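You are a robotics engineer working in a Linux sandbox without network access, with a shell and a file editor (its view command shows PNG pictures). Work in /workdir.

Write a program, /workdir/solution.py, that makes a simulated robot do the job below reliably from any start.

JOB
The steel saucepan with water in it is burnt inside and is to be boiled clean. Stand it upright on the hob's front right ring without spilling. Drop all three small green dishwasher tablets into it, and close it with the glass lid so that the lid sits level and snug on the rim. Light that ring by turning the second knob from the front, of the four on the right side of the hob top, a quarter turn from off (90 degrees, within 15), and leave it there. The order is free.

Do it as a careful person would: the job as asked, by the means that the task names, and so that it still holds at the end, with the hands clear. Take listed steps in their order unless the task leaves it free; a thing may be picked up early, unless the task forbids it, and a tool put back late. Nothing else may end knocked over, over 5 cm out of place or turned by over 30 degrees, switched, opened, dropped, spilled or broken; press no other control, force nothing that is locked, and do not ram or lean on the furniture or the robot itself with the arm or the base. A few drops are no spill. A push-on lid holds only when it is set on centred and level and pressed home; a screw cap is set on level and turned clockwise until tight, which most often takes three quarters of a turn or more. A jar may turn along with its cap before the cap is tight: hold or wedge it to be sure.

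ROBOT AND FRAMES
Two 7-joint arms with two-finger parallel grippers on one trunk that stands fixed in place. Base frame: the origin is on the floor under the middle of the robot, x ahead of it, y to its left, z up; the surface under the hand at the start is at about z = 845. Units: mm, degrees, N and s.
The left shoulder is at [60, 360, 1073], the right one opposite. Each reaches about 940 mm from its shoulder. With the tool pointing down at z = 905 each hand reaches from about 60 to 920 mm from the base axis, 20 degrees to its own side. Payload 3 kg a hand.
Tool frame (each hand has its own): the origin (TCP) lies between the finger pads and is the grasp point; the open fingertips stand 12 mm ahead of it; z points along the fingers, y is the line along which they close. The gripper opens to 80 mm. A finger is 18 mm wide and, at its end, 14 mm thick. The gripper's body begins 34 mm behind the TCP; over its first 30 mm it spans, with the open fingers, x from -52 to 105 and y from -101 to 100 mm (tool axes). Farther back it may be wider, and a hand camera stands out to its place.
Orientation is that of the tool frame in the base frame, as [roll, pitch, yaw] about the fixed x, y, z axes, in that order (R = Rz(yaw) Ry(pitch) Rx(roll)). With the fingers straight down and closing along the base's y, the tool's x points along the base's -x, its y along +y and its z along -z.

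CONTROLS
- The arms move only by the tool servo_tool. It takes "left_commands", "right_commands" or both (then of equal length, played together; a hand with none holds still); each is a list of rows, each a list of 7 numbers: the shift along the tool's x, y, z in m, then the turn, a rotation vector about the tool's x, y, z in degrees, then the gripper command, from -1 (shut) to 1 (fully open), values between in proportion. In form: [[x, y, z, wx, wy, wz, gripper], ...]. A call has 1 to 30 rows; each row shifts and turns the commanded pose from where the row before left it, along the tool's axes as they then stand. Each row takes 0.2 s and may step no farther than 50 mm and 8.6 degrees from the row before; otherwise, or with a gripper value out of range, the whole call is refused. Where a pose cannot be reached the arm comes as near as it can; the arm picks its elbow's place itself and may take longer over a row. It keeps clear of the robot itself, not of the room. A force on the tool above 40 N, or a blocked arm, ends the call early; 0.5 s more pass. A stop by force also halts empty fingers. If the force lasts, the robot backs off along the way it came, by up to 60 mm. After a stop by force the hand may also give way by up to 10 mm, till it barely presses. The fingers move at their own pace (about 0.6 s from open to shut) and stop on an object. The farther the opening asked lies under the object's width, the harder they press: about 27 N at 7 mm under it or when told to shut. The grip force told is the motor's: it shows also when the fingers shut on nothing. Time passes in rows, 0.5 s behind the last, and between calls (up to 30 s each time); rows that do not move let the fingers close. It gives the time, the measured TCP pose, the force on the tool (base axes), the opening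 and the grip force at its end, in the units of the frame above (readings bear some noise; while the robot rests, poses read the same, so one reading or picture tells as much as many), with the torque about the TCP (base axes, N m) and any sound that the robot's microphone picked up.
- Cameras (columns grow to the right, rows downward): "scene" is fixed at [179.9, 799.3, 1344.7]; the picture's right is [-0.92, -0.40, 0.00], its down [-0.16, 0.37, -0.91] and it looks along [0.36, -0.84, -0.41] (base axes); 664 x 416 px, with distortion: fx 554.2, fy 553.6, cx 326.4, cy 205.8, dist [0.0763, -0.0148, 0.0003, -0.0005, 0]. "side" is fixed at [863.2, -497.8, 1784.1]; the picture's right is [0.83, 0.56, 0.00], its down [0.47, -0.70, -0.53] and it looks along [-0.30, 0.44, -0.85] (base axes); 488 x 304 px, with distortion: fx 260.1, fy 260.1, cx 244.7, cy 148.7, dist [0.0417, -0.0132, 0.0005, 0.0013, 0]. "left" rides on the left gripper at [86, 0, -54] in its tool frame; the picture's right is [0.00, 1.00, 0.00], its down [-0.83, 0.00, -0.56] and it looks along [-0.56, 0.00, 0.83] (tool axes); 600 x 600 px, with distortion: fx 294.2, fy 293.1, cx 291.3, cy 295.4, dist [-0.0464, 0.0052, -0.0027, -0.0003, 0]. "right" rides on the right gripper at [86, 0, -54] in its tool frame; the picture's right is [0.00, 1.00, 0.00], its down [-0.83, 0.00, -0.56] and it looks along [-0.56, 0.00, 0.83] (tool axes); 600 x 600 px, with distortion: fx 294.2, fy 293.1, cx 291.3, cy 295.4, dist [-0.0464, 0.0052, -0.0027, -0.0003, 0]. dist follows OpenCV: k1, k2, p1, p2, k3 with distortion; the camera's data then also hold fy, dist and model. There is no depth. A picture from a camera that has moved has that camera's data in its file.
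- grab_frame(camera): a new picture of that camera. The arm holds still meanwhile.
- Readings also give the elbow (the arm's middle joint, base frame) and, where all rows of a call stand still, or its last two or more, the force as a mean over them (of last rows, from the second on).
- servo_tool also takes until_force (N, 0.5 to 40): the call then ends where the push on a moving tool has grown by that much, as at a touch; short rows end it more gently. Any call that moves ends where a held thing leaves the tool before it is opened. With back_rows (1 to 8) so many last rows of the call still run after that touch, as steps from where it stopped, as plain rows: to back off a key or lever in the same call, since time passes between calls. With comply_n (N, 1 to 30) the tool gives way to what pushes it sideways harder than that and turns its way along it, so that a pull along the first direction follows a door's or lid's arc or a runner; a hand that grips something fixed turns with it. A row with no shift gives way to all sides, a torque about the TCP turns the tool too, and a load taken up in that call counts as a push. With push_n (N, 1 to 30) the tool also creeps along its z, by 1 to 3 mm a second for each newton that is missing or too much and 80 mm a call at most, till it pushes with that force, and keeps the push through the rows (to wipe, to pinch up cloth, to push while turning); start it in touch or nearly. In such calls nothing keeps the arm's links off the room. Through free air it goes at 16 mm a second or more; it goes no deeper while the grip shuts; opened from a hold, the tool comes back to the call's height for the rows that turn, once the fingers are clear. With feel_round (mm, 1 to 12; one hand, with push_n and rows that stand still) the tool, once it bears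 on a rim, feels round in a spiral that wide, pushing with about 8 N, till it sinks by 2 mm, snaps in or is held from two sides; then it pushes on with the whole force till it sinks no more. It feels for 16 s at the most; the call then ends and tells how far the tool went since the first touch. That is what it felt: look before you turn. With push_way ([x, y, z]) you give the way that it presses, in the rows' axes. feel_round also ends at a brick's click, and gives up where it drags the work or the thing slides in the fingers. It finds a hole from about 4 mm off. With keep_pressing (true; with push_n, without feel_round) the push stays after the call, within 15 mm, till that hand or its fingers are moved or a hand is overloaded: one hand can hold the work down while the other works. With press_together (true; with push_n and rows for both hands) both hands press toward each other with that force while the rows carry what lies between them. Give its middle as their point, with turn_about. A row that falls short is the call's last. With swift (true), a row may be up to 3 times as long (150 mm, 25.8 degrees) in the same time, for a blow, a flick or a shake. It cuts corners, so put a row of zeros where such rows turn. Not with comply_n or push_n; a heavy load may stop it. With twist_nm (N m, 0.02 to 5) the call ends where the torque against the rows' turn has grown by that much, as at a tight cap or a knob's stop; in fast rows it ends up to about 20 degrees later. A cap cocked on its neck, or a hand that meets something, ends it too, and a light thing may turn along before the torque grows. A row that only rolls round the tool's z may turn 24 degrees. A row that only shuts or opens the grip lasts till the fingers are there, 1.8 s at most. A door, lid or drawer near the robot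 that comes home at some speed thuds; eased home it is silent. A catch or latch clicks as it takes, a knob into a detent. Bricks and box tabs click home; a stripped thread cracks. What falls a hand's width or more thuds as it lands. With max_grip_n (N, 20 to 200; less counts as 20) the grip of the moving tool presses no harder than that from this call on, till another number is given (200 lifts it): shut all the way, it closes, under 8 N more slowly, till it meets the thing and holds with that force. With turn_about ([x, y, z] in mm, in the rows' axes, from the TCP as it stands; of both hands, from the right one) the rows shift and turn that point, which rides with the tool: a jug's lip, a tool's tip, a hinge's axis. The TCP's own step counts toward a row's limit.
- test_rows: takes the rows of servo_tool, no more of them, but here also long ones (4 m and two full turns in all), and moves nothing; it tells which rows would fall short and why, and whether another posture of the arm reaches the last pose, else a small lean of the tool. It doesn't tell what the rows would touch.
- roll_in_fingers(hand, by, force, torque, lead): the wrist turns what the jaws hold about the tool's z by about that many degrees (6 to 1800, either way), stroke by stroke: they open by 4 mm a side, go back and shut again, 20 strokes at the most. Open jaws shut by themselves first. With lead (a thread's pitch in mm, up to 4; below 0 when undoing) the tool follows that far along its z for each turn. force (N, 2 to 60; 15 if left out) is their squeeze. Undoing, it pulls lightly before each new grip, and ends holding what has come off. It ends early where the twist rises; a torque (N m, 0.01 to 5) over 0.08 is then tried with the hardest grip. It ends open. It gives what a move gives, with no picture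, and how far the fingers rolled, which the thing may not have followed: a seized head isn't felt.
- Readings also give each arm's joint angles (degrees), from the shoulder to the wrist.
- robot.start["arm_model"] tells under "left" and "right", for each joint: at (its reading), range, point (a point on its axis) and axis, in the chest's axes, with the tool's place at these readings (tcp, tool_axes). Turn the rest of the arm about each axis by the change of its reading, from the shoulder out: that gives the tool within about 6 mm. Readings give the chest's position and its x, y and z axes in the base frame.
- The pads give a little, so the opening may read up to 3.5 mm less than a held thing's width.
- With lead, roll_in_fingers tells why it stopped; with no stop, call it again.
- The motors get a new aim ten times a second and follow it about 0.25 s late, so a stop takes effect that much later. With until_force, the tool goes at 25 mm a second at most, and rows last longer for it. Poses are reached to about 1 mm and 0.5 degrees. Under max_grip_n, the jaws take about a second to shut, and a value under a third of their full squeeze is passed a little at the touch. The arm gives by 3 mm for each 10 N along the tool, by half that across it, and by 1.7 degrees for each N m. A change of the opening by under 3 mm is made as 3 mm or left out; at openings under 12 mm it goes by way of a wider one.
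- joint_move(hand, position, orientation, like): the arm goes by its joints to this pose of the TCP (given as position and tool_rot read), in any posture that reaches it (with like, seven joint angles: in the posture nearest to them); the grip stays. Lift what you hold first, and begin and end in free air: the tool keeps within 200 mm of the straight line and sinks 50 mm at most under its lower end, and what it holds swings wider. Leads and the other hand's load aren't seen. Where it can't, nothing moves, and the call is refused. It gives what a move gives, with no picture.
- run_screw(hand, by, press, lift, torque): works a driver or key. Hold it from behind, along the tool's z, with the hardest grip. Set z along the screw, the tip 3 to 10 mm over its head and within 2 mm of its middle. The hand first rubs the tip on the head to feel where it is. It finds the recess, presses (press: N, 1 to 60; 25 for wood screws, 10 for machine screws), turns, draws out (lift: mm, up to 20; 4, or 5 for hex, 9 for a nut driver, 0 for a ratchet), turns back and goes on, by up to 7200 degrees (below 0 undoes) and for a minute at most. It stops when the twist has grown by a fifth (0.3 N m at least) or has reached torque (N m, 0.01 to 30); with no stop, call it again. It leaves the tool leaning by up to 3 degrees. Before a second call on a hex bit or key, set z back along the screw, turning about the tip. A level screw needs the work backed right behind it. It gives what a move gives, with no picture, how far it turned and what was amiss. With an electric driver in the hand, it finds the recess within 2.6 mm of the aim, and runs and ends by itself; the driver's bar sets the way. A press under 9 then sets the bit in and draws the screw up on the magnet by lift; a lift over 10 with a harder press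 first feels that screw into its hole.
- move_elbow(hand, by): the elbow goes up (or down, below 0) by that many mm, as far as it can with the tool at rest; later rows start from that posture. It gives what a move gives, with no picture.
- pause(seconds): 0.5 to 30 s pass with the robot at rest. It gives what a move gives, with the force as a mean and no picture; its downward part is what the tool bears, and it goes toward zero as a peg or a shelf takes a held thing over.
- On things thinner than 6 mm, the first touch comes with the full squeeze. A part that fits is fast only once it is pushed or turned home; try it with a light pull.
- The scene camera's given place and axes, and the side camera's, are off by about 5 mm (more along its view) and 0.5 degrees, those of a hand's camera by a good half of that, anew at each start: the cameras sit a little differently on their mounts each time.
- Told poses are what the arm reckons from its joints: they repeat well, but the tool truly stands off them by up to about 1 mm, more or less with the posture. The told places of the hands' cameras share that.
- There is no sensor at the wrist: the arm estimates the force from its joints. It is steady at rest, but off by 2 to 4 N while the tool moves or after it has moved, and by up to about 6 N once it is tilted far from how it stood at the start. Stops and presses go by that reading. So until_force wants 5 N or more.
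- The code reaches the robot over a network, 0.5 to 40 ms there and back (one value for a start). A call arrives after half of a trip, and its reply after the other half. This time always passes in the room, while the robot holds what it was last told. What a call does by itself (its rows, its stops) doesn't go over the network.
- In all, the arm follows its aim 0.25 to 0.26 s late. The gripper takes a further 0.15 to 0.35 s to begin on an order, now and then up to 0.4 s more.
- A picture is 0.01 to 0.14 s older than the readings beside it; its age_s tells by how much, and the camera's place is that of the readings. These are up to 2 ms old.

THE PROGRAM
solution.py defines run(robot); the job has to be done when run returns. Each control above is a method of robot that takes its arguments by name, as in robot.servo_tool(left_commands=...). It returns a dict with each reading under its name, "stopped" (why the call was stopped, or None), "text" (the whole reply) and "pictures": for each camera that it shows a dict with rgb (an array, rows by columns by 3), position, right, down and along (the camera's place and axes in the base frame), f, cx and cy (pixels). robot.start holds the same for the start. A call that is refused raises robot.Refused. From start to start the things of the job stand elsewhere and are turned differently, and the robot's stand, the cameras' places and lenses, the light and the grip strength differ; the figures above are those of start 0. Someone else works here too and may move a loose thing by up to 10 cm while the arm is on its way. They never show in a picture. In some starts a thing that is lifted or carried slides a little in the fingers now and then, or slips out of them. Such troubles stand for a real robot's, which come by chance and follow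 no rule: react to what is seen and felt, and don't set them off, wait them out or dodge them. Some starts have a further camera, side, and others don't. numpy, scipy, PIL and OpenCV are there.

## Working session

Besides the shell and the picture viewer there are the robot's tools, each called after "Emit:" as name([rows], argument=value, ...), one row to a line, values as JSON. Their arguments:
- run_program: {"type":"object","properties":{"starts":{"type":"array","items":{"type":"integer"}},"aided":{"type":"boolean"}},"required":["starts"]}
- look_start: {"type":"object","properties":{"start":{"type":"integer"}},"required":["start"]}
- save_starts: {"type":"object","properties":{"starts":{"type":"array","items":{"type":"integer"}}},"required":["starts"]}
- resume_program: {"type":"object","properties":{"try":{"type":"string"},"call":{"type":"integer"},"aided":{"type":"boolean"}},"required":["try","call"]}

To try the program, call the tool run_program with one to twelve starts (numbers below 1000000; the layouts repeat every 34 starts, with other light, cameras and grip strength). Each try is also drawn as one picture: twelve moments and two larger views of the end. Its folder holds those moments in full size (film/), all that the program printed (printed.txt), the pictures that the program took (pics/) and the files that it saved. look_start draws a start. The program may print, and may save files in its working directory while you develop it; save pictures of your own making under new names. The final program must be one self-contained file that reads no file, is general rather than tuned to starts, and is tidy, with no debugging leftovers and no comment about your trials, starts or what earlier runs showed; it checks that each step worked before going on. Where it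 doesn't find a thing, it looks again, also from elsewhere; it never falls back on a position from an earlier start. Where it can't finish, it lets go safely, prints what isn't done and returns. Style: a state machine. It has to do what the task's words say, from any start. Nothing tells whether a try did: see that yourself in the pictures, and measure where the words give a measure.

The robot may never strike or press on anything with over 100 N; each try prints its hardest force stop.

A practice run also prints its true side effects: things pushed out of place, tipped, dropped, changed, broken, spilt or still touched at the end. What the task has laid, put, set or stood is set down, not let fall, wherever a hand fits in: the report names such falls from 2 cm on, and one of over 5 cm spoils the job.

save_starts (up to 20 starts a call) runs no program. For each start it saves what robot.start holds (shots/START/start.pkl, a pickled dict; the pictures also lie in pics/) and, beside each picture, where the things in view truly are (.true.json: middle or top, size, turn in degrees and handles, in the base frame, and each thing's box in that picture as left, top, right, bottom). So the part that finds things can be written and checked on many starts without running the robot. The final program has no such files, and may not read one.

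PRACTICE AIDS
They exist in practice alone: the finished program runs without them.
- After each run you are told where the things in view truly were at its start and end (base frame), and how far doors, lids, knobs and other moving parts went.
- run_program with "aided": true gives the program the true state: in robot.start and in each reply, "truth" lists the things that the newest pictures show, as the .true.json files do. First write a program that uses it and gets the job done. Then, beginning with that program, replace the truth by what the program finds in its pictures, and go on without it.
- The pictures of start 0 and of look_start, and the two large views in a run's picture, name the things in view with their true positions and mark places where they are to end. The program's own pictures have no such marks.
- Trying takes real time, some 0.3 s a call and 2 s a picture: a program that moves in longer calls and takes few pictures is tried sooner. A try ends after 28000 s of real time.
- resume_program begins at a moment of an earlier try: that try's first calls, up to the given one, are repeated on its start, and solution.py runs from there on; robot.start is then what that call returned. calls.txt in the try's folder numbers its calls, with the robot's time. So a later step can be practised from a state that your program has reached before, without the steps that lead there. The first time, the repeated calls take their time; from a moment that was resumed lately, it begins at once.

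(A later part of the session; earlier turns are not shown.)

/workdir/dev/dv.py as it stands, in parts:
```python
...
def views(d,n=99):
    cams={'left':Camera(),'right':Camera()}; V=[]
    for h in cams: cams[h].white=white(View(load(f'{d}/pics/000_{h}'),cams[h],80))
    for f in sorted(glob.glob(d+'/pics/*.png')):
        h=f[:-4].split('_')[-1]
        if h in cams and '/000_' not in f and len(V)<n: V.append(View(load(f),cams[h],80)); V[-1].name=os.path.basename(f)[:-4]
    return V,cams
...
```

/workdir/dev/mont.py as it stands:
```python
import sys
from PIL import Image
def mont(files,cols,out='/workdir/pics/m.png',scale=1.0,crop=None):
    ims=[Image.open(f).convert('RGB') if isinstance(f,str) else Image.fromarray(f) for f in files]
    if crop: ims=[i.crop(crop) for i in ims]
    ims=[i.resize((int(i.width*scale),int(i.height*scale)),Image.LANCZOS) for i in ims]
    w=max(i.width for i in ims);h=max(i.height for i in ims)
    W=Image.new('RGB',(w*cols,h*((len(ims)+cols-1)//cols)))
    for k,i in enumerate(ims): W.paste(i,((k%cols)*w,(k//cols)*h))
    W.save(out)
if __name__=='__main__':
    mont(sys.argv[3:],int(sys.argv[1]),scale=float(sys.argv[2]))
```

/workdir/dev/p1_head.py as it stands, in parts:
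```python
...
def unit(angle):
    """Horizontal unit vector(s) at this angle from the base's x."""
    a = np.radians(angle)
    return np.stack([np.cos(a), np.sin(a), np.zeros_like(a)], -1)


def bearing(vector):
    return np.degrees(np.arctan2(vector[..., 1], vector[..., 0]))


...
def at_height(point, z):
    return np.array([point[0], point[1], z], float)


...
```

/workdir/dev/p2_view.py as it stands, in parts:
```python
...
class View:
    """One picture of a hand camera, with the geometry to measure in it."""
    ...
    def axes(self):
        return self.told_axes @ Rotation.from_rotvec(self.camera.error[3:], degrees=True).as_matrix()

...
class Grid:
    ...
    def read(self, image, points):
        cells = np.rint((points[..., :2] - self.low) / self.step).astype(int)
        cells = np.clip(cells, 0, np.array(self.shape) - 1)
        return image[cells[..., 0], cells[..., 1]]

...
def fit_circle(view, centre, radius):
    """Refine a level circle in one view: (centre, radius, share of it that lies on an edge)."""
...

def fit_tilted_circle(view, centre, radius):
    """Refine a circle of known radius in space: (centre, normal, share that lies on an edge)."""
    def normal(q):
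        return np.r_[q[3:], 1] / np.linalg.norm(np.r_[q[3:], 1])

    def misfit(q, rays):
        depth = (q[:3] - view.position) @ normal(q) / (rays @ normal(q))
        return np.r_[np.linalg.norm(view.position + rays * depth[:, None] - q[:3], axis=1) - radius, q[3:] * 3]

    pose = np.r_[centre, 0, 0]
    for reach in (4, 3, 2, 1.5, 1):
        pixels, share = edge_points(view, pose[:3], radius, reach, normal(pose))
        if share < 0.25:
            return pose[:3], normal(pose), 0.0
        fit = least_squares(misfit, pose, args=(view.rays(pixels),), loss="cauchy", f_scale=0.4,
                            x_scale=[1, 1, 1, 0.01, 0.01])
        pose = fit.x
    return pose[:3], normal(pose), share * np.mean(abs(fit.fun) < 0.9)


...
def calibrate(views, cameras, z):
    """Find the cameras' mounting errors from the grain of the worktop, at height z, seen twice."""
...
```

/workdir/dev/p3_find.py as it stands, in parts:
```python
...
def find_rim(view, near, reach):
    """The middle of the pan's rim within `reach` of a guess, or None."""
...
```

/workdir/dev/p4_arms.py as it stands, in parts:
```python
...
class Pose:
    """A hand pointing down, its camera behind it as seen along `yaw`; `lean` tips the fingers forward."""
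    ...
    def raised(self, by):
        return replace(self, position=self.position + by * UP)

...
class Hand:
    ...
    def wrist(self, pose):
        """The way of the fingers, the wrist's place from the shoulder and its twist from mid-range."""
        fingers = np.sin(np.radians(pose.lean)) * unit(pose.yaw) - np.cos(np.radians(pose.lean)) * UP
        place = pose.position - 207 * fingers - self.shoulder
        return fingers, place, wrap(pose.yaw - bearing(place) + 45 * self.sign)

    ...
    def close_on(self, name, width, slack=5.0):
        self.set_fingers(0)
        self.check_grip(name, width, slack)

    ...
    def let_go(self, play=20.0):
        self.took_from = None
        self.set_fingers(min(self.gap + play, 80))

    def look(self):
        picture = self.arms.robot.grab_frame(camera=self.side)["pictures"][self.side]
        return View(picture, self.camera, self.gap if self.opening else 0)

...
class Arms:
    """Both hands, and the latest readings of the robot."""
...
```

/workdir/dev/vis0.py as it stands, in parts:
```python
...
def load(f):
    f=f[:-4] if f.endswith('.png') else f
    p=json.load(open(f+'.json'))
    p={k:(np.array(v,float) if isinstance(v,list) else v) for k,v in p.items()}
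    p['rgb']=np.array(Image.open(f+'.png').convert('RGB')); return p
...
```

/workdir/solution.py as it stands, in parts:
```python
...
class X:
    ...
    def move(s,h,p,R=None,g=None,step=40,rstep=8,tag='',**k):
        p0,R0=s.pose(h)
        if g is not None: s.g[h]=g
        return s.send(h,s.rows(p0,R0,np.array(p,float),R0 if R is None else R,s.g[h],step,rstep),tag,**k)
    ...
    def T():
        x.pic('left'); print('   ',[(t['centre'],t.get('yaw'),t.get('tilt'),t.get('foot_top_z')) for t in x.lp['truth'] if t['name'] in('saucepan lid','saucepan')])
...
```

```bash
cd /workdir && cat dev/xlib.py dev/e7.py; cat dev/t.py; ls runs/011_start0; cat runs/011_start0/printed.txt | head -60
```

```text
import numpy as np, cv2, pickle
from scipy.spatial.transform import Rotation as Rot
np.set_printoptions(precision=1, suppress=True, linewidth=200)
def rpy(v): return Rot.from_euler('xyz', v, degrees=True).as_matrix()
def rz(a): return Rot.from_euler('z', a, degrees=True).as_matrix()
def ry(a): return Rot.from_euler('y', a, degrees=True).as_matrix()
def rx(a): return Rot.from_euler('x', a, degrees=True).as_matrix()
DOWN=np.diag([-1.,1,-1])
def down(yaw=0,pitch=0): return rz(yaw)@ry(-pitch)@DOWN   # pitch>0: fingers lean away from the robot
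class X:
    def __init__(s,robot):
        s.r=robot; s.last=robot.start; s.g={'left':1.,'right':1.}; s.n=0
    def pose(s,h): return np.array(s.last[h+'_position'],float), rpy(s.last[h+'_tool_rot'])
    def rows(s,p0,R0,p1,R1,g,step=40,rstep=8):
        rv=Rot.from_matrix(R0.T@R1).as_rotvec(degrees=True)
        n=int(max(1,np.ceil(np.linalg.norm(p1-p0)/step),np.ceil(np.linalg.norm(rv)/rstep)))
        out=[];R=R0
        for i in range(n):
            out.append(list(R.T@(p1-p0)/n/1000)+list(rv/n)+[g]); R=R@Rot.from_rotvec(rv/n,degrees=True).as_matrix()
        return [[float(v) for v in r] for r in out]
    def show(s,h,tag=''):
        L=s.last
        print(tag,h,'t',L['time'],'p',L[h+'_position'],'r',L[h+'_tool_rot'],'F',L[h+'_contact_force'],'T',L[h+'_ft_torque'],'gap',L[h+'_finger_gap'],'ff',L[h+'_finger_force'],'stop',L['stopped'])
    def send(s,h,rows,tag='',**k):
        for i in range(0,len(rows),30):
            s.last=s.r.servo_tool(**{h+'_commands':rows[i:i+30]},**k)
            if s.last['stopped']: break
        s.show(h,tag); return s.last
    def move(s,h,p,R=None,g=None,step=40,rstep=8,tag='',**k):
        p0,R0=s.pose(h)
        if g is not None: s.g[h]=g
        return s.send(h,s.rows(p0,R0,np.array(p,float),R0 if R is None else R,s.g[h],step,rstep),tag,**k)
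    def rel(s,h,d,**k): return s.move(h,s.pose(h)[0]+np.array(d,float),**k)
    def grip(s,h,g,n=1,**k):
        s.g[h]=g; return s.send(h,[[0,0,0,0,0,0,g]]*n,'grip',**k)
    def pic(s,c):
        s.lp=s.r.grab_frame(camera=c); return s.lp['pictures'][c]
    def pause(s,h,t=1):
        s.last=s.r.pause(seconds=t); s.show(h,'pause')
def thing(st,n): return [t for t in st['truth'] if t['name']==n]
def tr(x,c,n):
    x.pic(c); print('   TRUTH',[(t['centre'],t.get('yaw'),t.get('tilt'),t.get('foot_top_z'),t.get('now')) for t in x.lp['truth'] if t['name']==n])
def panT(x,c='scene'):
    x.pic(c); t=[t for t in x.lp['truth'] if t['name']=='saucepan'][0]
    a=np.radians(t['yaw']); u=np.array([np.cos(a),np.sin(a),0]); C=np.array(t['centre'])-83*u
    print('   PAN',C,t['yaw'],t['tilt'],t['foot_top_z']); return C,t['yaw']
def path_rows(poses,g):
    out=[]
    for (p0,R0),(p1,R1) in zip(poses,poses[1:]):
        out.append([float(v) for v in list(R0.T@(p1-p0)/1000)+list(Rot.from_matrix(R0.T@R1).as_rotvec(degrees=True))+[g]])
    return out
def rigid(x,hs,piv,d,ang,n,**k):
    piv=np.array(piv,float); d=np.array(d,float); cm={}
    for h in hs:
        p,R=x.pose(h)
        cm[h+'_commands']=path_rows([(piv+d*t+rz(ang*t)@(p-piv),rz(ang*t)@R) for t in np.linspace(0,1,n+1)],x.g[h])
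    x.last=x.r.servo_tool(**cm,**k)
    for h in hs: x.show(h)
def run(robot):
    x=X(robot); h='left'; x.g[h]=-1
    x.show=lambda h,tag='': print(tag,x.last['time'],x.last[h+'_position'],x.last[h+'_contact_force'],x.last[h+'_ft_torque'],(x.last['stopped'] or '')[:60]) if tag else None
    def T():
        x.pic('left'); print('   ',[(t['centre'],t.get('yaw'),t.get('tilt'),t.get('foot_top_z')) for t in x.lp['truth'] if t['name'] in('saucepan lid','saucepan')])
    T(); first=True
    for off in ([0,0],[0,3],[0,-3],[5,0],[-5,2]):
        p=np.array([639.5+off[0],297+off[1],1050])
        x.move(h,p); x.move(h,p-[0,0,24],step=4,until_force=6,tag='down'); 
        x.send(h,[[0,0,0,0,0,0,-1]]*3,push_n=10,feel_round=7,tag='feel')
        print([l for l in x.last['text'].split('\n') if not l.startswith(('left_','right_','time','chest','left j','right j'))])
        T(); x.move(h,[639.5,297,1060])
from dv import *
np.set_printoptions(precision=2)
import re
for d in ('010_start9','010_start21','010_start0'):
    vs,cams=views('/workdir/runs/'+d,6); t=time.time(); calibrate(vs,list(cams.values()),845.); print(d,[c.error for c in cams.values()],time.time()-t)
    if d!='010_start0':
        vs2,cams2=views('/workdir/runs/'+d,13); calibrate(vs2[7:],list(cams2.values()),845.); print('   again',[c.error for c in cams2.values()])
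cam=cams['left']
log=open('/workdir/runs/010_start0/log.txt').read().split('\n')
def V(n,gap): return View(load(f'/workdir/runs/010_start0/pics/{n:03d}_left.png'),cam,gap)
print(sorted(os.listdir('/workdir/runs/010_start0/pics'))[-70::2])
v=V(92,80); r=find_rim(v,np.array([640,296,986.]),50); print('rim',r,fit_circle(v,r,PAN_R),fit_tilted_circle(v,r,PAN_R))
v=V(94,80); print('lid',fit_circle(v,np.array([701,-21,873.]),LID_R),fit_tilted_circle(v,np.array([701,-21,873.]),LID_R))
for n in (99,113,127,141):
    v=V(n,0); tcp=v.told_position-Pose(0,-75).axes@[86,0,-54]
    c,nn,s=fit_tilted_circle(v,tcp-[0,0,46],LID_R); print(n,tcp,'rel',c-tcp,np.degrees(nn[:2]),s)
    v=V(n+7,80); c,nn,s=fit_tilted_circle(v,r+[0,0,4],LID_R); print('    after',c-r,np.degrees(nn[:2]),s)
calls.txt
film
film.png
pics
printed.txt
solution.py
    [([589.0, 229.0, 942.0], -126.0, 0, [893.0, 991.0]), ([640.0, 296.0, 1052.0], -90.0, 0, [1023.0, 1081.0])]
down 215.0 [639.9, 296.8, 1036.8] [0.6, 0.2, -1.4] [0.01, 0.04, 0.02] stopped in row 6 (left hand): the force on the tool changed 
feel 232.1 [645.2, 298.0, 1033.2] [-1.3, 3.5, 4.7] [-0.17, -0.06, -0.22] 
['the left tool went since the first touch: [5.4, 1.4, -1.7]']
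    [([588.0, 238.0, 942.0], -133.0, 0, [893.0, 991.0]), ([645.0, 298.0, 1009.0], -89.0, 0, [979.0, 1038.0])]
down 235.3 [640.1, 299.6, 1038.3] [1.2, -0.8, -2.8] [-0.02, -0.04, -0.11] stopped in row 5 (left hand): the force on the tool changed 
feel 252.5 [637.5, 299.7, 1033.2] [-0.1, -5.5, 7.6] [0.06, -0.49, -0.11] 
['the left tool went since the first touch: [-3.7, 0.4, -3.6]']
    [([576.0, 243.0, 942.0], -138.0, 0, [893.0, 991.0]), ([637.0, 300.0, 1009.0], -88.0, 0, [979.0, 1038.0])]
down 255.6 [639.7, 294.3, 1038.0] [1.1, 0.0, -2.5] [-0.07, 0.12, 0.12] stopped in row 6 (left hand): the force on the tool changed 
feel 272.7 [638.9, 301.7, 1034.4] [-2.8, -2.4, 1.7] [0.07, -0.19, 0.08] 
['the left tool went since the first touch: [-1.4, 7.9, -2.2]']
    [([573.0, 250.0, 942.0], -141.0, 0, [893.0, 991.0]), ([639.0, 301.0, 1010.0], -87.0, 1, [979.0, 1041.0])]
down 275.9 [644.7, 296.7, 1039.8] [0.5, 0.7, -1.2] [0.0, 0.06, 0.08] stopped in row 5 (left hand): the force on the tool changed 
feel 293.0 [646.1, 291.2, 1036.3] [0.6, 1.3, 6.1] [-0.3, 0.08, -0.03] 
['the left tool went since the first touch: [1.4, -5.7, -2.9]']
    [([573.0, 247.0, 942.0], -143.0, 0, [893.0, 991.0]), ([648.0, 289.0, 1012.0], -85.0, 6, [970.0, 1054.0])]
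down 296.1 [635.5, 298.5, 1037.5] [1.0, 0.0, -1.7] [-0.17, 0.06, 0.14] stopped in row 6 (left hand): the force on the tool changed 
feel 313.2 [629.7, 298.5, 1032.1] [2.4, -5.4, 7.2] [-0.13, 0.29, 0.11] 
['the left tool went since the first touch: [-5.9, -0.4, -4.9]']
    [([561.0, 253.0, 942.0], -147.0, 0, [893.0, 991.0]), ([630.0, 298.0, 1009.0], -82.0, 0, [979.0, 1038.0])]
```

```bash
cd /workdir && cat > dev/t.py <<'E'
from dv import *
np.set_printoptions(precision=2)
d='010_start0'
vs,cams=views('/workdir/runs/'+d,6); calibrate(vs,list(cams.values()),845.); print(d,[c.error for c in cams.values()])
cam=cams['left']
def V(n,gap): return View(load(f'/workdir/runs/010_start0/pics/{n:03d}_left.png'),cam,gap)
for n in (114,116,122,130,132,138,145,147,153): print(n,V(n,80).told_position)
v=V(114,80); r=find_rim(v,np.array([640,296,986.]),50); print('rim',r,fit_circle(v,r,PAN_R),fit_tilted_circle(v,r,PAN_R))
v=V(116,80); print('lid',fit_circle(v,np.array([701,-21,873.]),LID_R),fit_tilted_circle(v,np.array([701,-21,873.]),LID_R))
for n,m in ((122,130),(138,145),(153,160),(168,175)):
    v=V(n,0); tcp=v.told_position-Pose(0,-75).axes@[86,0,-54]
    c,nn,s=fit_tilted_circle(v,tcp-[0,0,46],LID_R); print(n,tcp,'rel',c-tcp,np.degrees(nn[:2]),s)
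    v=V(m,80); c,nn,s=fit_tilted_circle(v,r+[0,0,4],LID_R); print('    after',c-r,np.degrees(nn[:2]),s)
E
cd dev && python3 t.py && python3 mont.py 3 1 ../runs/010_start0/pics/{114,122,130}_left.png
```

```text
010_start0 [array([ 2.27, -0.26, -3.67, -0.06, -0.06,  0.1 ]), array([ 2.27, -0.65,  6.72, -0.01,  0.23,  0.01])]
114 [ 640.3  298.6 1204.4]
116 [ 723.5   15.9 1105.4]
122 [ 618.1  380.2 1131.2]
130 [ 641.5  300.  1204.6]
132 [ 611.9  326.  1220.5]
138 [ 618.9  380.8 1132.1]
145 [ 640.1  298.1 1204.9]
147 [ 611.6  326.1 1220.5]
153 [ 617.8  379.9 1132.2]
rim [639.31 297.02 986.  ] (array([639.3 , 297.06, 986.  ]), np.float64(88.56402745446934), np.float64(0.8833333333333333)) (array([640.27, 293.39, 986.05]), array([ 0.03, -0.1 ,  0.99]), np.float64(0.8514619883040936))
lid (array([700.36, -20.38, 873.  ]), np.float64(91.09212012867398), np.float64(0.8916666666666667)) (array([700.53, -19.92, 877.38]), array([-0.01, -0.01,  1.  ]), np.float64(0.9508196721311475))
122 [ 640.36  297.13 1077.2 ] rel [  0.22  -0.13 -43.35] [ 0.03 -0.65] 0.5833333333333334
    after [ 0.92 -3.36  6.22] [ 0.95 -2.56] 0.9341666666666666
138 [ 641.16  297.73 1078.1 ] rel [  0.3   -3.1  -44.01] [-0.13 -0.72] 0.5588028169014084
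    after [ 1.31 -3.68  6.22] [ 1.78 -4.01] 0.8768055555555556
153 [ 640.06  296.83 1078.2 ] rel [  1.13  -4.26 -43.91] [ 0.2  -0.72] 0.5588028169014084
    after [ 1.78 -2.84  5.98] [ 1.19 -3.05] 0.9091880341880342
168 [ 640.46  297.73 1077.9 ] rel [  1.07  -4.65 -43.63] [ 0.07 -0.48] 0.5426056338028168
    after [ 1.11 -3.9   6.16] [ 1.65 -4.11] 0.8766806722689076
```

View /workdir/pics/m.png

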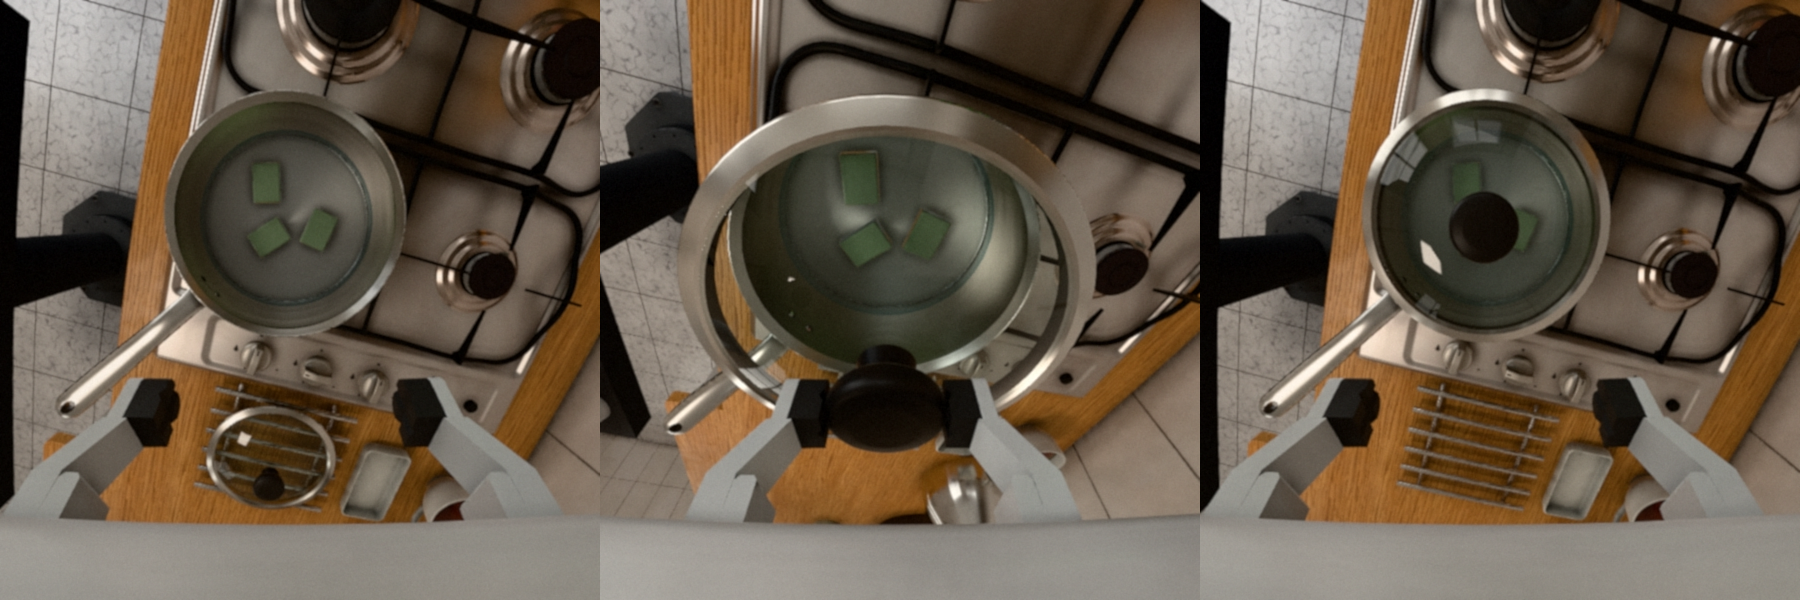

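```bash
cd /workdir && python3 - <<'E'
import re
p='dev/p2_view.py'; s=open(p).read()
s=s.replace('''def fit_tilted_circle(view, centre, radius):
    """Refine a circle of known radius in space: (centre, normal, share that lies on an edge)."""
    def normal(q):''','''def fit_tilted_circle(view, centre, radius, guess=UP):
    """Refine a circle of known radius in space: (centre, normal, share that lies on an edge)."""
    def normal(q):''').replace("pose = np.r_[centre, 0, 0]","pose = np.r_[centre, guess[:2] / guess[2]]")
open(p,'w').write(s)
E
cat > dev/e8.py <<'E'

def see_band(view, knob, normals):
    return max((_ftc(view, knob - LID_GRIP * n, LID_R, n) for n in normals), key=lambda fit: fit[2])
_ftc=fit_tilted_circle
def tipped(way, angle): return np.cos(np.radians(angle))*UP+np.sin(np.radians(angle))*unit(way)
def run(robot):
    np.set_printoptions(precision=1,suppress=True,linewidth=200)
    st=dict(robot.start); st['pictures']={h:robot.grab_frame(camera=h)['pictures'][h] for h in ('left','right')}
    class R:
        start=st; Refused=robot.Refused; servo_tool=robot.servo_tool
        def grab_frame(s,camera):
            o=robot.grab_frame(camera=camera); s.T={t['name']:t for t in o['truth']}; return o
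    r=R(); arms=Arms(r); hand=arms.left; hand.opening=0; hand.camera.error=np.array([2.27,-0.26,-3.67,-0.06,-0.06,0.1])
    def tr():
        p,l=r.T['saucepan'],r.T['saucepan lid']; c=np.array(p['centre'])-83*unit(float(p['yaw']))
        print('      truth pan',c[:2],p['yaw'],'lid',l['centre'],l['tilt'],l['foot_top_z']); return at_height(c,986)
    normals=[UP]+[tipped(w,3.) for w in np.arange(0,360,60.)]
    for off in ([0,0],[3,0],[0,-3],[-2,2],[-4,-3],[0,6]):
        v=hand.look(); rim=tr(); band,n,sh=see_band(v,hand.pose.position,normals)
        print('OFF',off,'in hand',band-hand.pose.position,np.degrees(n[:2]),round(sh,2))
        pose=Pose(rim+2*UP+hand.pose.position-band+[*off,0],-75)
        hand.move(pose.raised(14),step=15); hand.move(pose.raised(-8),step=4,touch=7); print('   touch',hand.pose.position-pose.position,arms.reading['left_contact_force'])
        hand.let_go(30)
        for k in range(4):
            v=hand.look(); band,n,sh=see_band(v,hand.pose.position,normals); tilt=np.degrees(np.arccos(n[2]))
            print('   lid',band,np.degrees(n[:2]),round(tilt,1),round(sh,2)); tr()
            if tilt<1.3: break
            way=bearing(n); knob=band+LID_GRIP*n
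            pose=min((Pose(knob,way+t) for t in (90,-90)),key=lambda p:abs(hand.wrist(p)[2]))
            hand.move(pose); d=hand.gap/2-LID_KNOB_R+3
            hand.move(replace(pose,position=knob+d*unit(way)),step=4); print('   pushed',hand.pose.position-knob,round(d,1),arms.reading['left_contact_force'])
            hand.move(pose)
        hand.move(Pose(band+LID_GRIP*n,-75)); hand.close_on('knob',40); hand.move(hand.pose.raised(45))
E
cat dev/p[1-5]_*.py dev/e8.py > solution.py
```

```text
(no output)
```

Emit:
resume_program(try="010_start0", call=98, aided=true)

```text
start 0: the program crashed; ended at 213 s after 3 calls; force stops 0; side effects: saucepan lid is still touched; picture: runs/012_start0/film.png
truly, at the start (base frame, mm): saucepan middle [566.0, -298.0, 894.0], turned -162.0 degrees; front right ring top [643.0, 297.0, 893.0], turned -90.0 degrees; dishwasher tablet middle [526.0, 8.0, 852.0], turned 148.0 degrees; dishwasher tablet middle [484.0, 164.0, 852.0], turned -61.0 degrees; dishwasher tablet middle [478.0, -75.0, 852.0], turned -178.0 degrees; saucepan lid middle [700.0, -21.0, 894.0], turned -90.0 degrees; front right hob knob middle [724.0, 124.0, 864.0], turned to 0.0 degrees (shut 0.0, open 160.0); hood visor middle [823.0, 369.0, 1523.0], slid to 0.0 (shut 0.0, open 140.0); medium burner cap middle [643.0, 297.0, 878.0], turned -90.0 degrees; front left hob knob middle [643.0, 124.0, 864.0], turned to 0.0 degrees (shut 0.0, open 160.0); steel trivet middle [701.0, -21.0, 855.0], turned -90.0 degrees; pan support middle [762.0, 298.0, 871.0], turned -90.0 degrees
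truly, at the end (base frame, mm): saucepan middle [589.0, 229.0, 942.0], turned -126.0 degrees; front right ring top [643.0, 297.0, 893.0], turned -90.0 degrees; saucepan lid middle [640.0, 296.0, 1052.0], turned -90.0 degrees; pan support middle [762.0, 298.0, 871.0], turned -90.0 degrees; front left hob knob middle [643.0, 124.0, 864.0], turned to 0.0 degrees (shut 0.0, open 160.0); large burner cap middle [641.0, 527.0, 878.0], turned -90.0 degrees; small burner cap middle [884.0, 301.0, 878.0], turned -90.0 degrees; back left hob knob middle [804.0, 124.0, 864.0], turned to 0.0 degrees (shut 0.0, open 160.0); pan support middle [762.0, 525.0, 871.0], turned -90.0 degrees; back right hob knob middle [884.0, 124.0, 864.0], turned to 0.0 degrees (shut 0.0, open 160.0); steel trivet middle [701.0, -21.0, 855.0], turned -90.0 degrees; mug middle [690.0, -610.0, 892.0], turned -120.0 degrees; medium burner cap middle [881.0, 533.0, 878.0], turned -90.0 degrees; ignition button middle [950.0, 124.0, 859.0], slid to -0.0 (shut 0.0, open 3.0)
truly, parts that move: front right hob knob turns from 0 (shut) to 160 (open) degrees: 0 at the start, 0 to 89.1 on the way, 89.1 at the end; hood visor slides from 0 (shut) to 140 (open) mm: 0 at the start, 0 to 0 on the way, 0 at the end; front left hob knob turns from 0 (shut) to 160 (open) degrees: 0 at the start, 0 to 0 on the way, 0 at the end; back left hob knob turns from 0 (shut) to 160 (open) degrees: 0 at the start, 0 to 0 on the way, 0 at the end; back right hob knob turns from 0 (shut) to 160 (open) degrees: 0 at the start, 0 to 0 on the way, 0 at the end; ignition button slides from 0 (shut) to 3 (open) mm: -0 at the start, -0 to -0 on the way, -0 at the end
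      truth pan [637.8 296.1] -126.0 lid [640.0, 296.0, 1052.0] 0 [1023.0, 1081.0]
OFF [0, 0] in hand [  0.6   0.6 -43.8] [ 0.1 -0.7] 0.56
Traceback (most recent call last):
  File "solution.py", line 882, in run
    hand.move(pose.raised(14),step=15); hand.move(pose.raised(-8),step=4,touch=7); print('   touch',hand.pose.position-pose.position,arms.reading['left_contact_force'])
    ~~~~~~~~~^^^^^^^^^^^^^^^^^^^^^^^^^
  File "solution.py", line 556, in move
    return self.arms.move({self: poses}, **options)
           ~~~~~~~~~~~~~~^^^^^^^^^^^^^^^^^^^^^^^^^^
  File "solution.py", line 654, in move
    stopped = stopped or self.send({hand: rows[hand][first:first + 30] for hand in hands}, **options)
                         ~~~~~~~~~^^^^^^^^^^^^^^^^^^^^^^^^^^^^^^^^^^^^^^^^^^^^^^^^^^^^^^^^^^^^^^^^^^^
  File "solution.py", line 623, in send
    self.reading = self.robot.servo_tool(**commands, **options)
                   ~~~~~~~~~~~~~~~~~~~~~^^^^^^^^^^^^^^^^^^^^^^^
TypeError: Robot.__getattr__.<locals>.call() takes 0 positional arguments but 1 was given
```

```bash
cd /workdir && sed -i 's/servo_tool=robot.servo_tool/servo_tool=staticmethod(robot.servo_tool)/' dev/e8.py && cat dev/p[1-5]_*.py dev/e8.py > solution.py
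```

```text
(no output)
```

Emit:
resume_program(try="010_start0", call=98, aided=true)

```text
start 0: the program ran to its end; ended at 292 s after 73 calls; force stops 0; side effects: saucepan lid is still touched; picture: runs/013_start0/film.png
truly, at the start (base frame, mm): saucepan middle [566.0, -298.0, 894.0], turned -162.0 degrees; front right ring top [643.0, 297.0, 893.0], turned -90.0 degrees; dishwasher tablet middle [526.0, 8.0, 852.0], turned 148.0 degrees; dishwasher tablet middle [484.0, 164.0, 852.0], turned -61.0 degrees; dishwasher tablet middle [478.0, -75.0, 852.0], turned -178.0 degrees; saucepan lid middle [700.0, -21.0, 894.0], turned -90.0 degrees; front right hob knob middle [724.0, 124.0, 864.0], turned to 0.0 degrees (shut 0.0, open 160.0); hood visor middle [823.0, 369.0, 1523.0], slid to 0.0 (shut 0.0, open 140.0); medium burner cap middle [643.0, 297.0, 878.0], turned -90.0 degrees; front left hob knob middle [643.0, 124.0, 864.0], turned to 0.0 degrees (shut 0.0, open 160.0); steel trivet middle [701.0, -21.0, 855.0], turned -90.0 degrees; pan support middle [762.0, 298.0, 871.0], turned -90.0 degrees
truly, at the end (base frame, mm): saucepan middle [599.0, 247.0, 942.0], turned -123.0 degrees; front right ring top [643.0, 297.0, 893.0], turned -90.0 degrees; saucepan lid middle [643.0, 318.0, 1054.0], turned -87.0 degrees; front right hob knob middle [724.0, 124.0, 864.0], turned to 89.1 degrees (shut 0.0, open 160.0); pan support middle [762.0, 298.0, 871.0], turned -90.0 degrees; large burner cap middle [641.0, 527.0, 878.0], turned -90.0 degrees; front left hob knob middle [643.0, 124.0, 864.0], turned to 0.0 degrees (shut 0.0, open 160.0); small burner cap middle [884.0, 301.0, 878.0], turned -90.0 degrees; pan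 support middle [762.0, 525.0, 871.0], turned -90.0 degrees; back left hob knob middle [804.0, 124.0, 864.0], turned to 0.0 degrees (shut 0.0, open 160.0); back right hob knob middle [884.0, 124.0, 864.0], turned to 0.0 degrees (shut 0.0, open 160.0); medium burner cap middle [881.0, 533.0, 878.0], turned -90.0 degrees; mug middle [690.0, -610.0, 892.0], turned -120.0 degrees; steel trivet middle [701.0, -21.0, 855.0], turned -90.0 degrees; ignition button middle [950.0, 124.0, 859.0], slid to -0.0 (shut 0.0, open 3.0)
truly, parts that move: front right hob knob turns from 0 (shut) to 160 (open) degrees: 0 at the start, 0 to 89.1 on the way, 89.1 at the end; hood visor slides from 0 (shut) to 140 (open) mm: 0 at the start, 0 to 0 on the way, 0 at the end; front left hob knob turns from 0 (shut) to 160 (open) degrees: 0 at the start, 0 to 0 on the way, 0 at the end; back left hob knob turns from 0 (shut) to 160 (open) degrees: 0 at the start, 0 to 0 on the way, 0 at the end; back right hob knob turns from 0 (shut) to 160 (open) degrees: 0 at the start, 0 to 0 on the way, 0 at the end; ignition button slides from 0 (shut) to 3 (open) mm: -0 at the start, -0 to -0 on the way, -0 at the end
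0]
      truth pan [637.8 295.1] -126.0 lid [638.0, 296.0, 1054.0] 0 [1025.0, 1083.0]
OFF [3, 0] in hand [  0.9  -0.6 -43.9] [ 0.1 -0.6] 0.58
   touch [ 0.2 -0.2  6.2] [0.1, -0.6, -1.3]
   lid [639.3 296.4 990.9] [-0.2  0.9] 0.9 0.66
      truth pan [637.8 296.1] -126.0 lid [639.0, 295.0, 1009.0] 0 [979.0, 1038.0]
      truth pan [637.8 296.1] -126.0 lid [639.0, 296.0, 1053.0] 0 [1024.0, 1082.0]
OFF [0, -3] in hand [  0.8  -0.5 -44.5] [-0.  -0.5] 0.54
   touch [0.5 1.6 5.2] [1.1, 2.4, -1.2]
   lid [638.8 297.1 990.8] [-0.2  0.9] 0.9 0.65
      truth pan [637.8 296.1] -126.0 lid [638.0, 296.0, 1009.0] 0 [979.0, 1038.0]
      truth pan [637.8 296.1] -126.0 lid [639.0, 296.0, 1053.0] 0 [1023.0, 1083.0]
OFF [-2, 2] in hand [  1.   -1.3 -43.9] [ 0.2 -0.6] 0.55
   touch [ 0.8 -0.1  5.8] [1.7, 0.0, -1.1]
   lid [638.1 297.  990.8] [-0.4  0.9] 1.0 0.66
      truth pan [637.8 296.1] -126.0 lid [638.0, 296.0, 1009.0] 0 [979.0, 1038.0]
      truth pan [637.8 296.1] -126.0 lid [637.0, 296.0, 1053.0] 0 [1023.0, 1082.0]
OFF [-4, -3] in hand [  0.9  -1.  -44.2] [-0.1 -0.5] 0.55
   touch [0.1 0.2 8.1] [0.3, 0.1, -3.6]
   lid [632.9 293.2 994.6] [2.4 3. ] 3.9 0.69
      truth pan [637.8 295.1] -126.0 lid [633.0, 293.0, 1012.0] 3 [975.0, 1049.0]
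   pushed [10.8 13.6 -0.3] 18.1 [-2.3, -2.8, 0.4]
   lid [634.9 296.8 994.6] [1.5 3.1] 3.5 0.64
      truth pan [640.8 298.1] -126.0 lid [635.0, 296.0, 1012.0] 3 [976.0, 1048.0]
   pushed [ 6.9 14.9  0.5] 18.1 [-1.4, -3.5, 1.6]
   lid [636.4 299.4 994.7] [1.9 2.4] 3.0 0.64
      truth pan [641.8 300.1] -126.0 lid [637.0, 299.0, 1012.0] 3 [976.0, 1048.0]
   pushed [11.3 13.1  0.1] 18.1 [-1.4, -4.1, 0.9]
   lid [638.2 302.1 994.2] [1.9 2.1] 2.9 0.65
      truth pan [643.8 303.1] -126.0 lid [639.0, 301.0, 1012.0] 3 [976.0, 1048.0]
   pushed [11.3 11.9 -0.4] 18.1 [-1.1, -3.9, 1.4]
      truth pan [644.8 304.1] -126.0 lid [638.0, 303.0, 1056.0] 4 [1020.0, 1092.0]
OFF [0, 6] in hand [ -2.5  -0.  -44.8] [3.  0.9] 0.58
   touch [-0.2 -1.   8.7] [0.3, 0.4, -2.7]
   lid [647.4 306.8 993.3] [1.7 3.9] 4.3 0.59
      truth pan [646.  305.3] -127.0 lid [645.0, 306.0, 1009.0] 0 [979.0, 1038.0]
   pushed [ 6.9 16.7  0. ] 18.1 [-1.2, -4.1, 1.2]
   lid [648.8 314.9 993.5] [-2.3  3.5] 4.2 0.63
      truth pan [647.8 311.1] -126.0 lid [648.0, 313.0, 1009.0] 0 [979.0, 1038.0]
   pushed [-9.4 14.5 -0.2] 18.1 [3.2, -3.3, -0.4]
   lid [643.8 318.7 990.7] [-0.5 -0.2] 0.5 0.68
      truth pan [644.2 316.6] -123.0 lid [644.0, 318.0, 1009.0] 0 [979.0, 1038.0]
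```

```bash
cd /workdir && head -6 runs/013_start0/printed.txt; ls runs/013_start0/pics/*.png | xargs -n1 basename | tr '\n' ' '; ls runs/013_start0/pics | head
```

```text
      truth pan [637.8 296.1] -126.0 lid [640.0, 296.0, 1052.0] 0 [1023.0, 1081.0]
OFF [0, 0] in hand [  0.6   0.6 -43.7] [ 0.1 -0.7] 0.56
   touch [ 0.3 -0.   2.8] [1.7, 0.4, -1.4]
   lid [637.7 296.4 991. ] [-0.3  0.4] 0.5 0.65
      truth pan [637.8 296.1] -126.0 lid [637.0, 295.0, 1009.0] 0 [979.0, 1038.0]
      truth pan [637.8 295.1] -126.0 lid [638.0, 296.0, 1054.0] 0 [1025.0, 1083.0]
124_left.png 125_right.png 126_left.png 130_left.png 135_left.png 139_left.png 143_left.png 148_left.png 152_left.png 156_left.png 161_left.png 165_left.png 169_left.png 174_left.png 178_left.png 185_left.png 190_left.png 194_left.png 198_left.png 124_left.json
124_left.png
125_right.json
125_right.png
126_left.json
126_left.png
130_left.json
130_left.png
135_left.json
135_left.png
```

```bash
cd /workdir/dev && ls ../runs/013_start0/pics | grep -c true; python3 mont.py 3 0.8 ../runs/013_start0/pics/{130,165,169,190,194,198}_left.png
```

```text
0
```

View /workdir/pics/m.png

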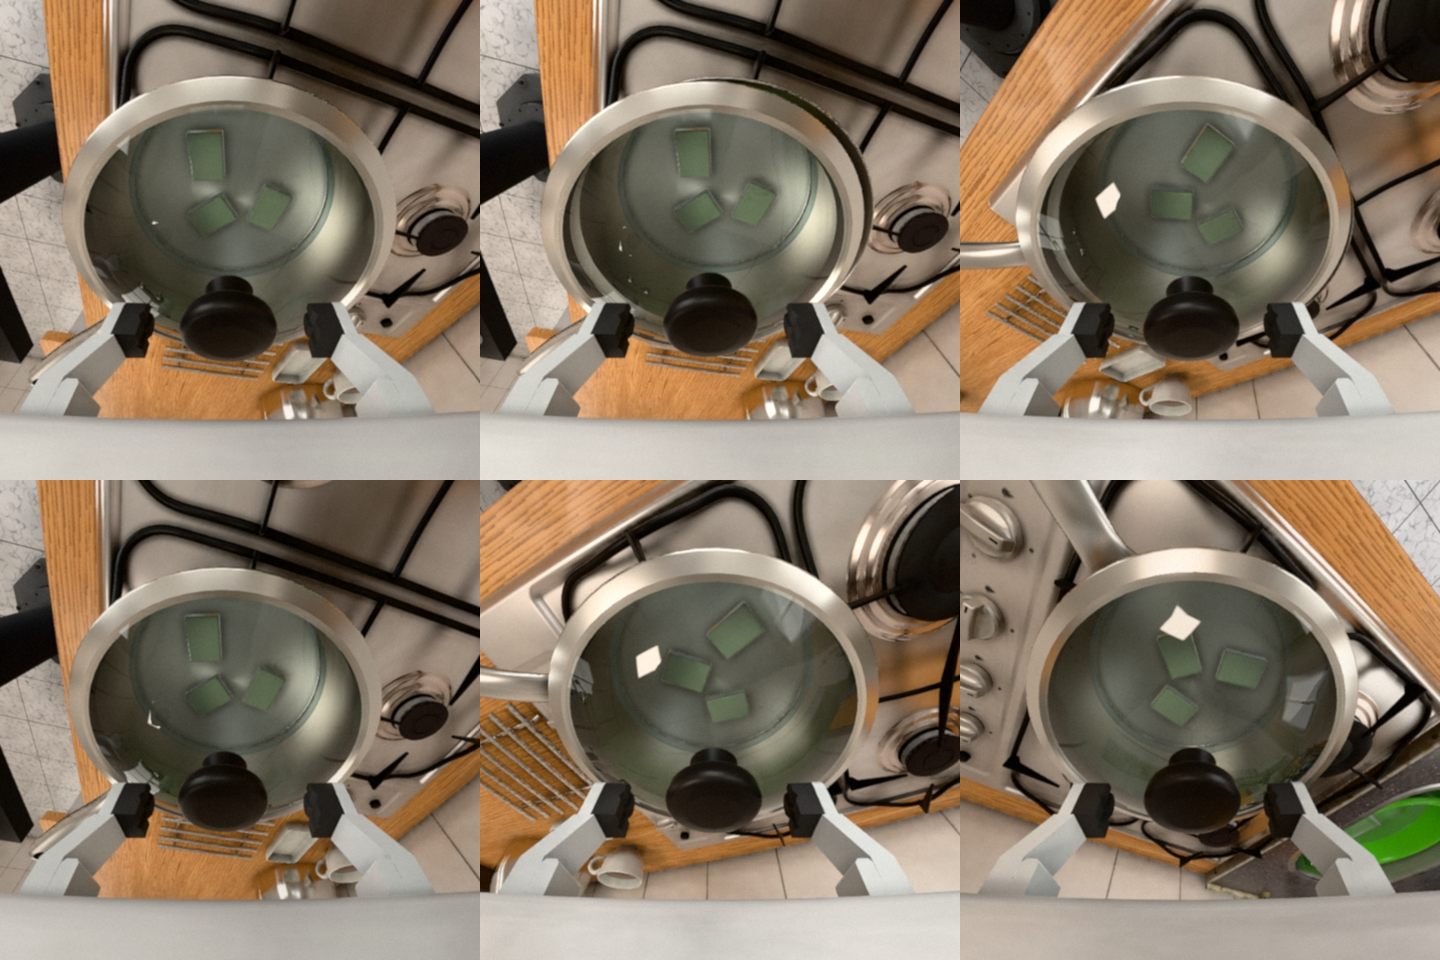

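```bash
cd /workdir/dev && cat > t.py <<'E'
from dv import *
np.set_printoptions(precision=1)
_,cams=views('/workdir/runs/010_start0',0)
cam=cams['left']; cam.error=np.array([2.27,-0.26,-3.67,-0.06,-0.06,0.1])
def V(n,gap): return View(load(f'/workdir/runs/013_start0/pics/{n:03d}_left.png'),cam,gap)
def tipped(way, angle): return np.cos(np.radians(angle))*UP+np.sin(np.radians(angle))*unit(way)
D={130:(637.5,295.5,0),139:(639,295,0),148:(638,296,0),156:(638,296,0),165:(633,293,3),169:(635,296,3),174:(637,299,3),178:(639,301,3),190:(645,306,0),194:(648,313,0),198:(644,318,0)}
# radial profile of edge strength for seated
for n in (130,190,198):
    v=V(n,70); c=fit_circle(v,np.array([*D[n][:2],991.]),LID_R); print(n,c)
    for z in (987,991,995,999):
      out=[]
      for r in np.arange(70,94,2.):
        cc,rr,s=fit_circle(v,at_height(c[0],z),r)
        if s>0.45: out.append((round(rr,1),round(s,2),(cc-c[0])[:2].round(1).tolist()))
      print('  ',z,[(float(a),float(b),c_) for a,b,c_ in out])
for n,(x,y,t) in D.items():
    v=V(n,70); t0=time.time()
    fits=[fit_tilted_circle(v,np.array([x+1,y+1,991.+(2 if a else 0)]),LID_R,tipped(w,a)) for w,a in [(0.,0)]+[(w,3.) for w in np.arange(0,360,60.)]]
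    print(n,t,[(round(float(np.degrees(np.arccos(f[1][2]))),1),round(float(f[2]),2)) for f in fits])
E
python3 t.py; python3 -c "
import json
for t in json.load(open('/workdir/shots/0/pics/000_left.true.json'))['things']+json.load(open('/workdir/shots/0/pics/000_right.true.json'))['things']:
    if 'sauce' in t['name']: print(t)"
```

```text
130 (array([638., 296., 991.]), np.float64(89.70650526763247), np.float64(0.6583333333333333))
   987 [(75.7, 0.49, [-0.2, 3.6]), (81.1, 0.68, [0.7, -2.1]), (81.3, 0.67, [0.6, -2.4]), (81.4, 0.68, [0.7, -2.5]), (82.1, 0.48, [1.1, -0.1]), (85.5, 0.59, [2.1, -3.5]), (92.5, 0.55, [0.5, -2.4]), (93.2, 0.68, [0.9, -3.3])]
   991 [(78.3, 0.71, [-0.1, 0.7]), (78.3, 0.71, [-0.1, 0.7]), (78.3, 0.67, [-0.2, 0.8]), (81.4, 0.56, [-2.2, -1.7]), (83.7, 0.65, [0.5, -1.7]), (89.7, 0.68, [0.0, 0.0]), (89.7, 0.68, [0.0, 0.0]), (89.7, 0.64, [-0.0, -0.1])]
   995 [(75.2, 0.72, [-0.9, 4.1]), (76.8, 0.47, [-0.4, 2.4]), (79.1, 0.51, [1.5, 0.8]), (82.1, 0.5, [-0.3, -0.3]), (86.2, 0.66, [-0.9, 3.4]), (86.1, 0.67, [-0.9, 3.5])]
   999 [(77.0, 0.52, [0.2, 2.6])]
190 (array([646.2, 306.7, 991. ]), np.float64(89.21331453331766), np.float64(0.6166666666666667))
   987 [(80.2, 0.56, [0.6, -1.9]), (81.1, 0.76, [0.5, -3.1]), (81.7, 0.46, [-0.1, -1.0]), (81.7, 0.47, [-0.2, -1.0]), (85.2, 0.58, [1.8, -4.3]), (92.5, 0.68, [0.7, -3.4]), (92.5, 0.62, [0.7, -3.3])]
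   991 [(78.2, 0.78, [-0.2, 0.2]), (78.2, 0.78, [-0.2, 0.2]), (78.2, 0.77, [-0.2, 0.2]), (82.2, 0.56, [1.1, -0.8]), (83.5, 0.62, [0.4, -2.2]), (89.2, 0.64, [-0.1, 0.1]), (89.2, 0.62, [-0.0, -0.0]), (89.2, 0.64, [-0.0, -0.0]), (89.3, 0.61, [-0.0, -0.1])]
   995 [(71.0, 0.49, [-0.6, 2.6]), (75.3, 0.78, [-0.9, 3.5]), (75.3, 0.78, [-0.9, 3.6]), (78.8, 0.48, [0.6, -0.1]), (79.1, 0.48, [1.4, 0.0]), (80.3, 0.63, [-0.4, 1.2]), (83.2, 0.5, [-1.7, -1.7]), (85.9, 0.62, [-0.7, 3.3]), (86.7, 0.59, [-0.9, 2.4]), (89.9, 0.46, [1.4, -0.5])]
   999 [(76.1, 0.49, [0.6, 3.4]), (86.5, 0.46, [0.4, 2.7])]
198 (array([644. , 318.7, 991. ]), np.float64(89.39498007491788), np.float64(0.6666666666666667))
   987 [(76.0, 0.57, [-2.0, -2.0]), (78.5, 0.48, [-0.6, 0.4]), (81.2, 0.71, [2.3, 1.3]), (81.3, 0.72, [2.5, 1.4]), (81.3, 0.72, [2.5, 1.5]), (82.9, 0.5, [0.4, 2.0]), (85.4, 0.55, [3.0, 1.9]), (89.7, 0.49, [1.9, -1.7]), (90.8, 0.47, [0.4, 0.4]), (92.9, 0.68, [2.8, 1.8])]
   991 [(78.3, 0.71, [-0.3, -0.4]), (78.3, 0.72, [-0.3, -0.4]), (78.2, 0.72, [-0.3, -0.4]), (83.4, 0.68, [1.5, 0.9]), (83.4, 0.68, [1.5, 0.9]), (89.4, 0.67, [-0.0, -0.0]), (89.4, 0.7, [-0.0, 0.0]), (89.4, 0.7, [-0.0, -0.0])]
   995 [(75.2, 0.71, [-3.1, -2.2]), (75.2, 0.7, [-3.1, -2.3]), (78.3, 0.57, [0.3, -2.8]), (81.0, 0.47, [2.3, 0.8]), (85.9, 0.7, [-2.8, -1.9]), (86.8, 0.54, [-2.5, -0.7])]
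   999 [(77.7, 0.49, [-0.7, -1.0]), (85.2, 0.5, [-3.8, -1.1])]
130 0 [(0.5, 0.65), (3.0, 0.57), (3.0, 0.58), (3.1, 0.54), (2.6, 0.53), (0.5, 0.66), (1.7, 0.6)]
139 0 [(0.7, 0.67), (0.7, 0.64), (2.8, 0.55), (3.1, 0.59), (2.3, 0.59), (0.7, 0.63), (1.6, 0.65)]
148 0 [(0.9, 0.68), (0.9, 0.67), (3.0, 0.58), (3.4, 0.67), (1.0, 0.68), (0.3, 0.63), (1.7, 0.65)]
156 0 [(0.4, 0.65), (0.4, 0.64), (2.6, 0.62), (2.6, 0.61), (2.6, 0.63), (0.5, 0.65), (1.6, 0.65)]
165 3 [(3.2, 0.66), (3.1, 0.65), (3.8, 0.67), (6.8, 0.55), (7.1, 0.53), (2.2, 0.5), (3.3, 0.64)]
169 3 [(1.0, 0.58), (3.5, 0.64), (3.5, 0.64), (4.8, 0.59), (6.8, 0.4), (4.0, 0.46), (1.4, 0.49)]
174 3 [(1.0, 0.53), (3.0, 0.64), (3.0, 0.64), (3.9, 0.58), (9.1, 0.53), (5.0, 0.45), (2.7, 0.61)]
178 3 [(2.4, 0.54), (2.9, 0.61), (2.7, 0.61), (2.2, 0.64), (8.1, 0.47), (6.1, 0.54), (2.9, 0.45)]
190 0 [(1.1, 0.67), (1.7, 0.6), (2.9, 0.56), (3.1, 0.55), (2.7, 0.52), (1.0, 0.65), (1.0, 0.64)]
194 0 [(0.4, 0.62), (0.9, 0.59), (1.4, 0.62), (3.6, 0.61), (3.7, 0.59), (3.0, 0.55), (0.7, 0.61)]
198 0 [(0.5, 0.67), (0.5, 0.65), (0.5, 0.66), (3.1, 0.51), (5.2, 0.55), (2.4, 0.49), (2.1, 0.58)]
{'name': 'saucepan', 'centre': [566.0, -298.0, 894.0], 'size': [344.0, 178.0, 97.0], 'yaw': -162.0, 'tilt': 0, 'foot_top_z': [845.0, 942.0], 'handles': [[462.0, -331.0, 930.0]], 'box': [-33, 176, 32, 297]}
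{'name': 'saucepan lid', 'centre': [700.0, -21.0, 894.0], 'size': [180.0, 180.0, 58.0], 'yaw': -90.0, 'tilt': 0, 'foot_top_z': [865.0, 923.0], 'handles': [[700.0, -21.0, 917.0]], 'box': [66, 206, 176, 303]}
{'name': 'saucepan', 'centre': [566.0, -298.0, 894.0], 'size': [344.0, 178.0, 97.0], 'yaw': -162.0, 'tilt': 0, 'foot_top_z': [845.0, 942.0], 'handles': [[462.0, -331.0, 930.0]], 'box': [164, 7, 365, 347]}
{'name': 'saucepan lid', 'centre': [700.0, -21.0, 894.0], 'size': [180.0, 180.0, 58.0], 'yaw': -90.0, 'tilt': 0, 'foot_top_z': [865.0, 923.0], 'handles': [[700.0, -21.0, 917.0]], 'box': [397, 241, 523, 344]}
```

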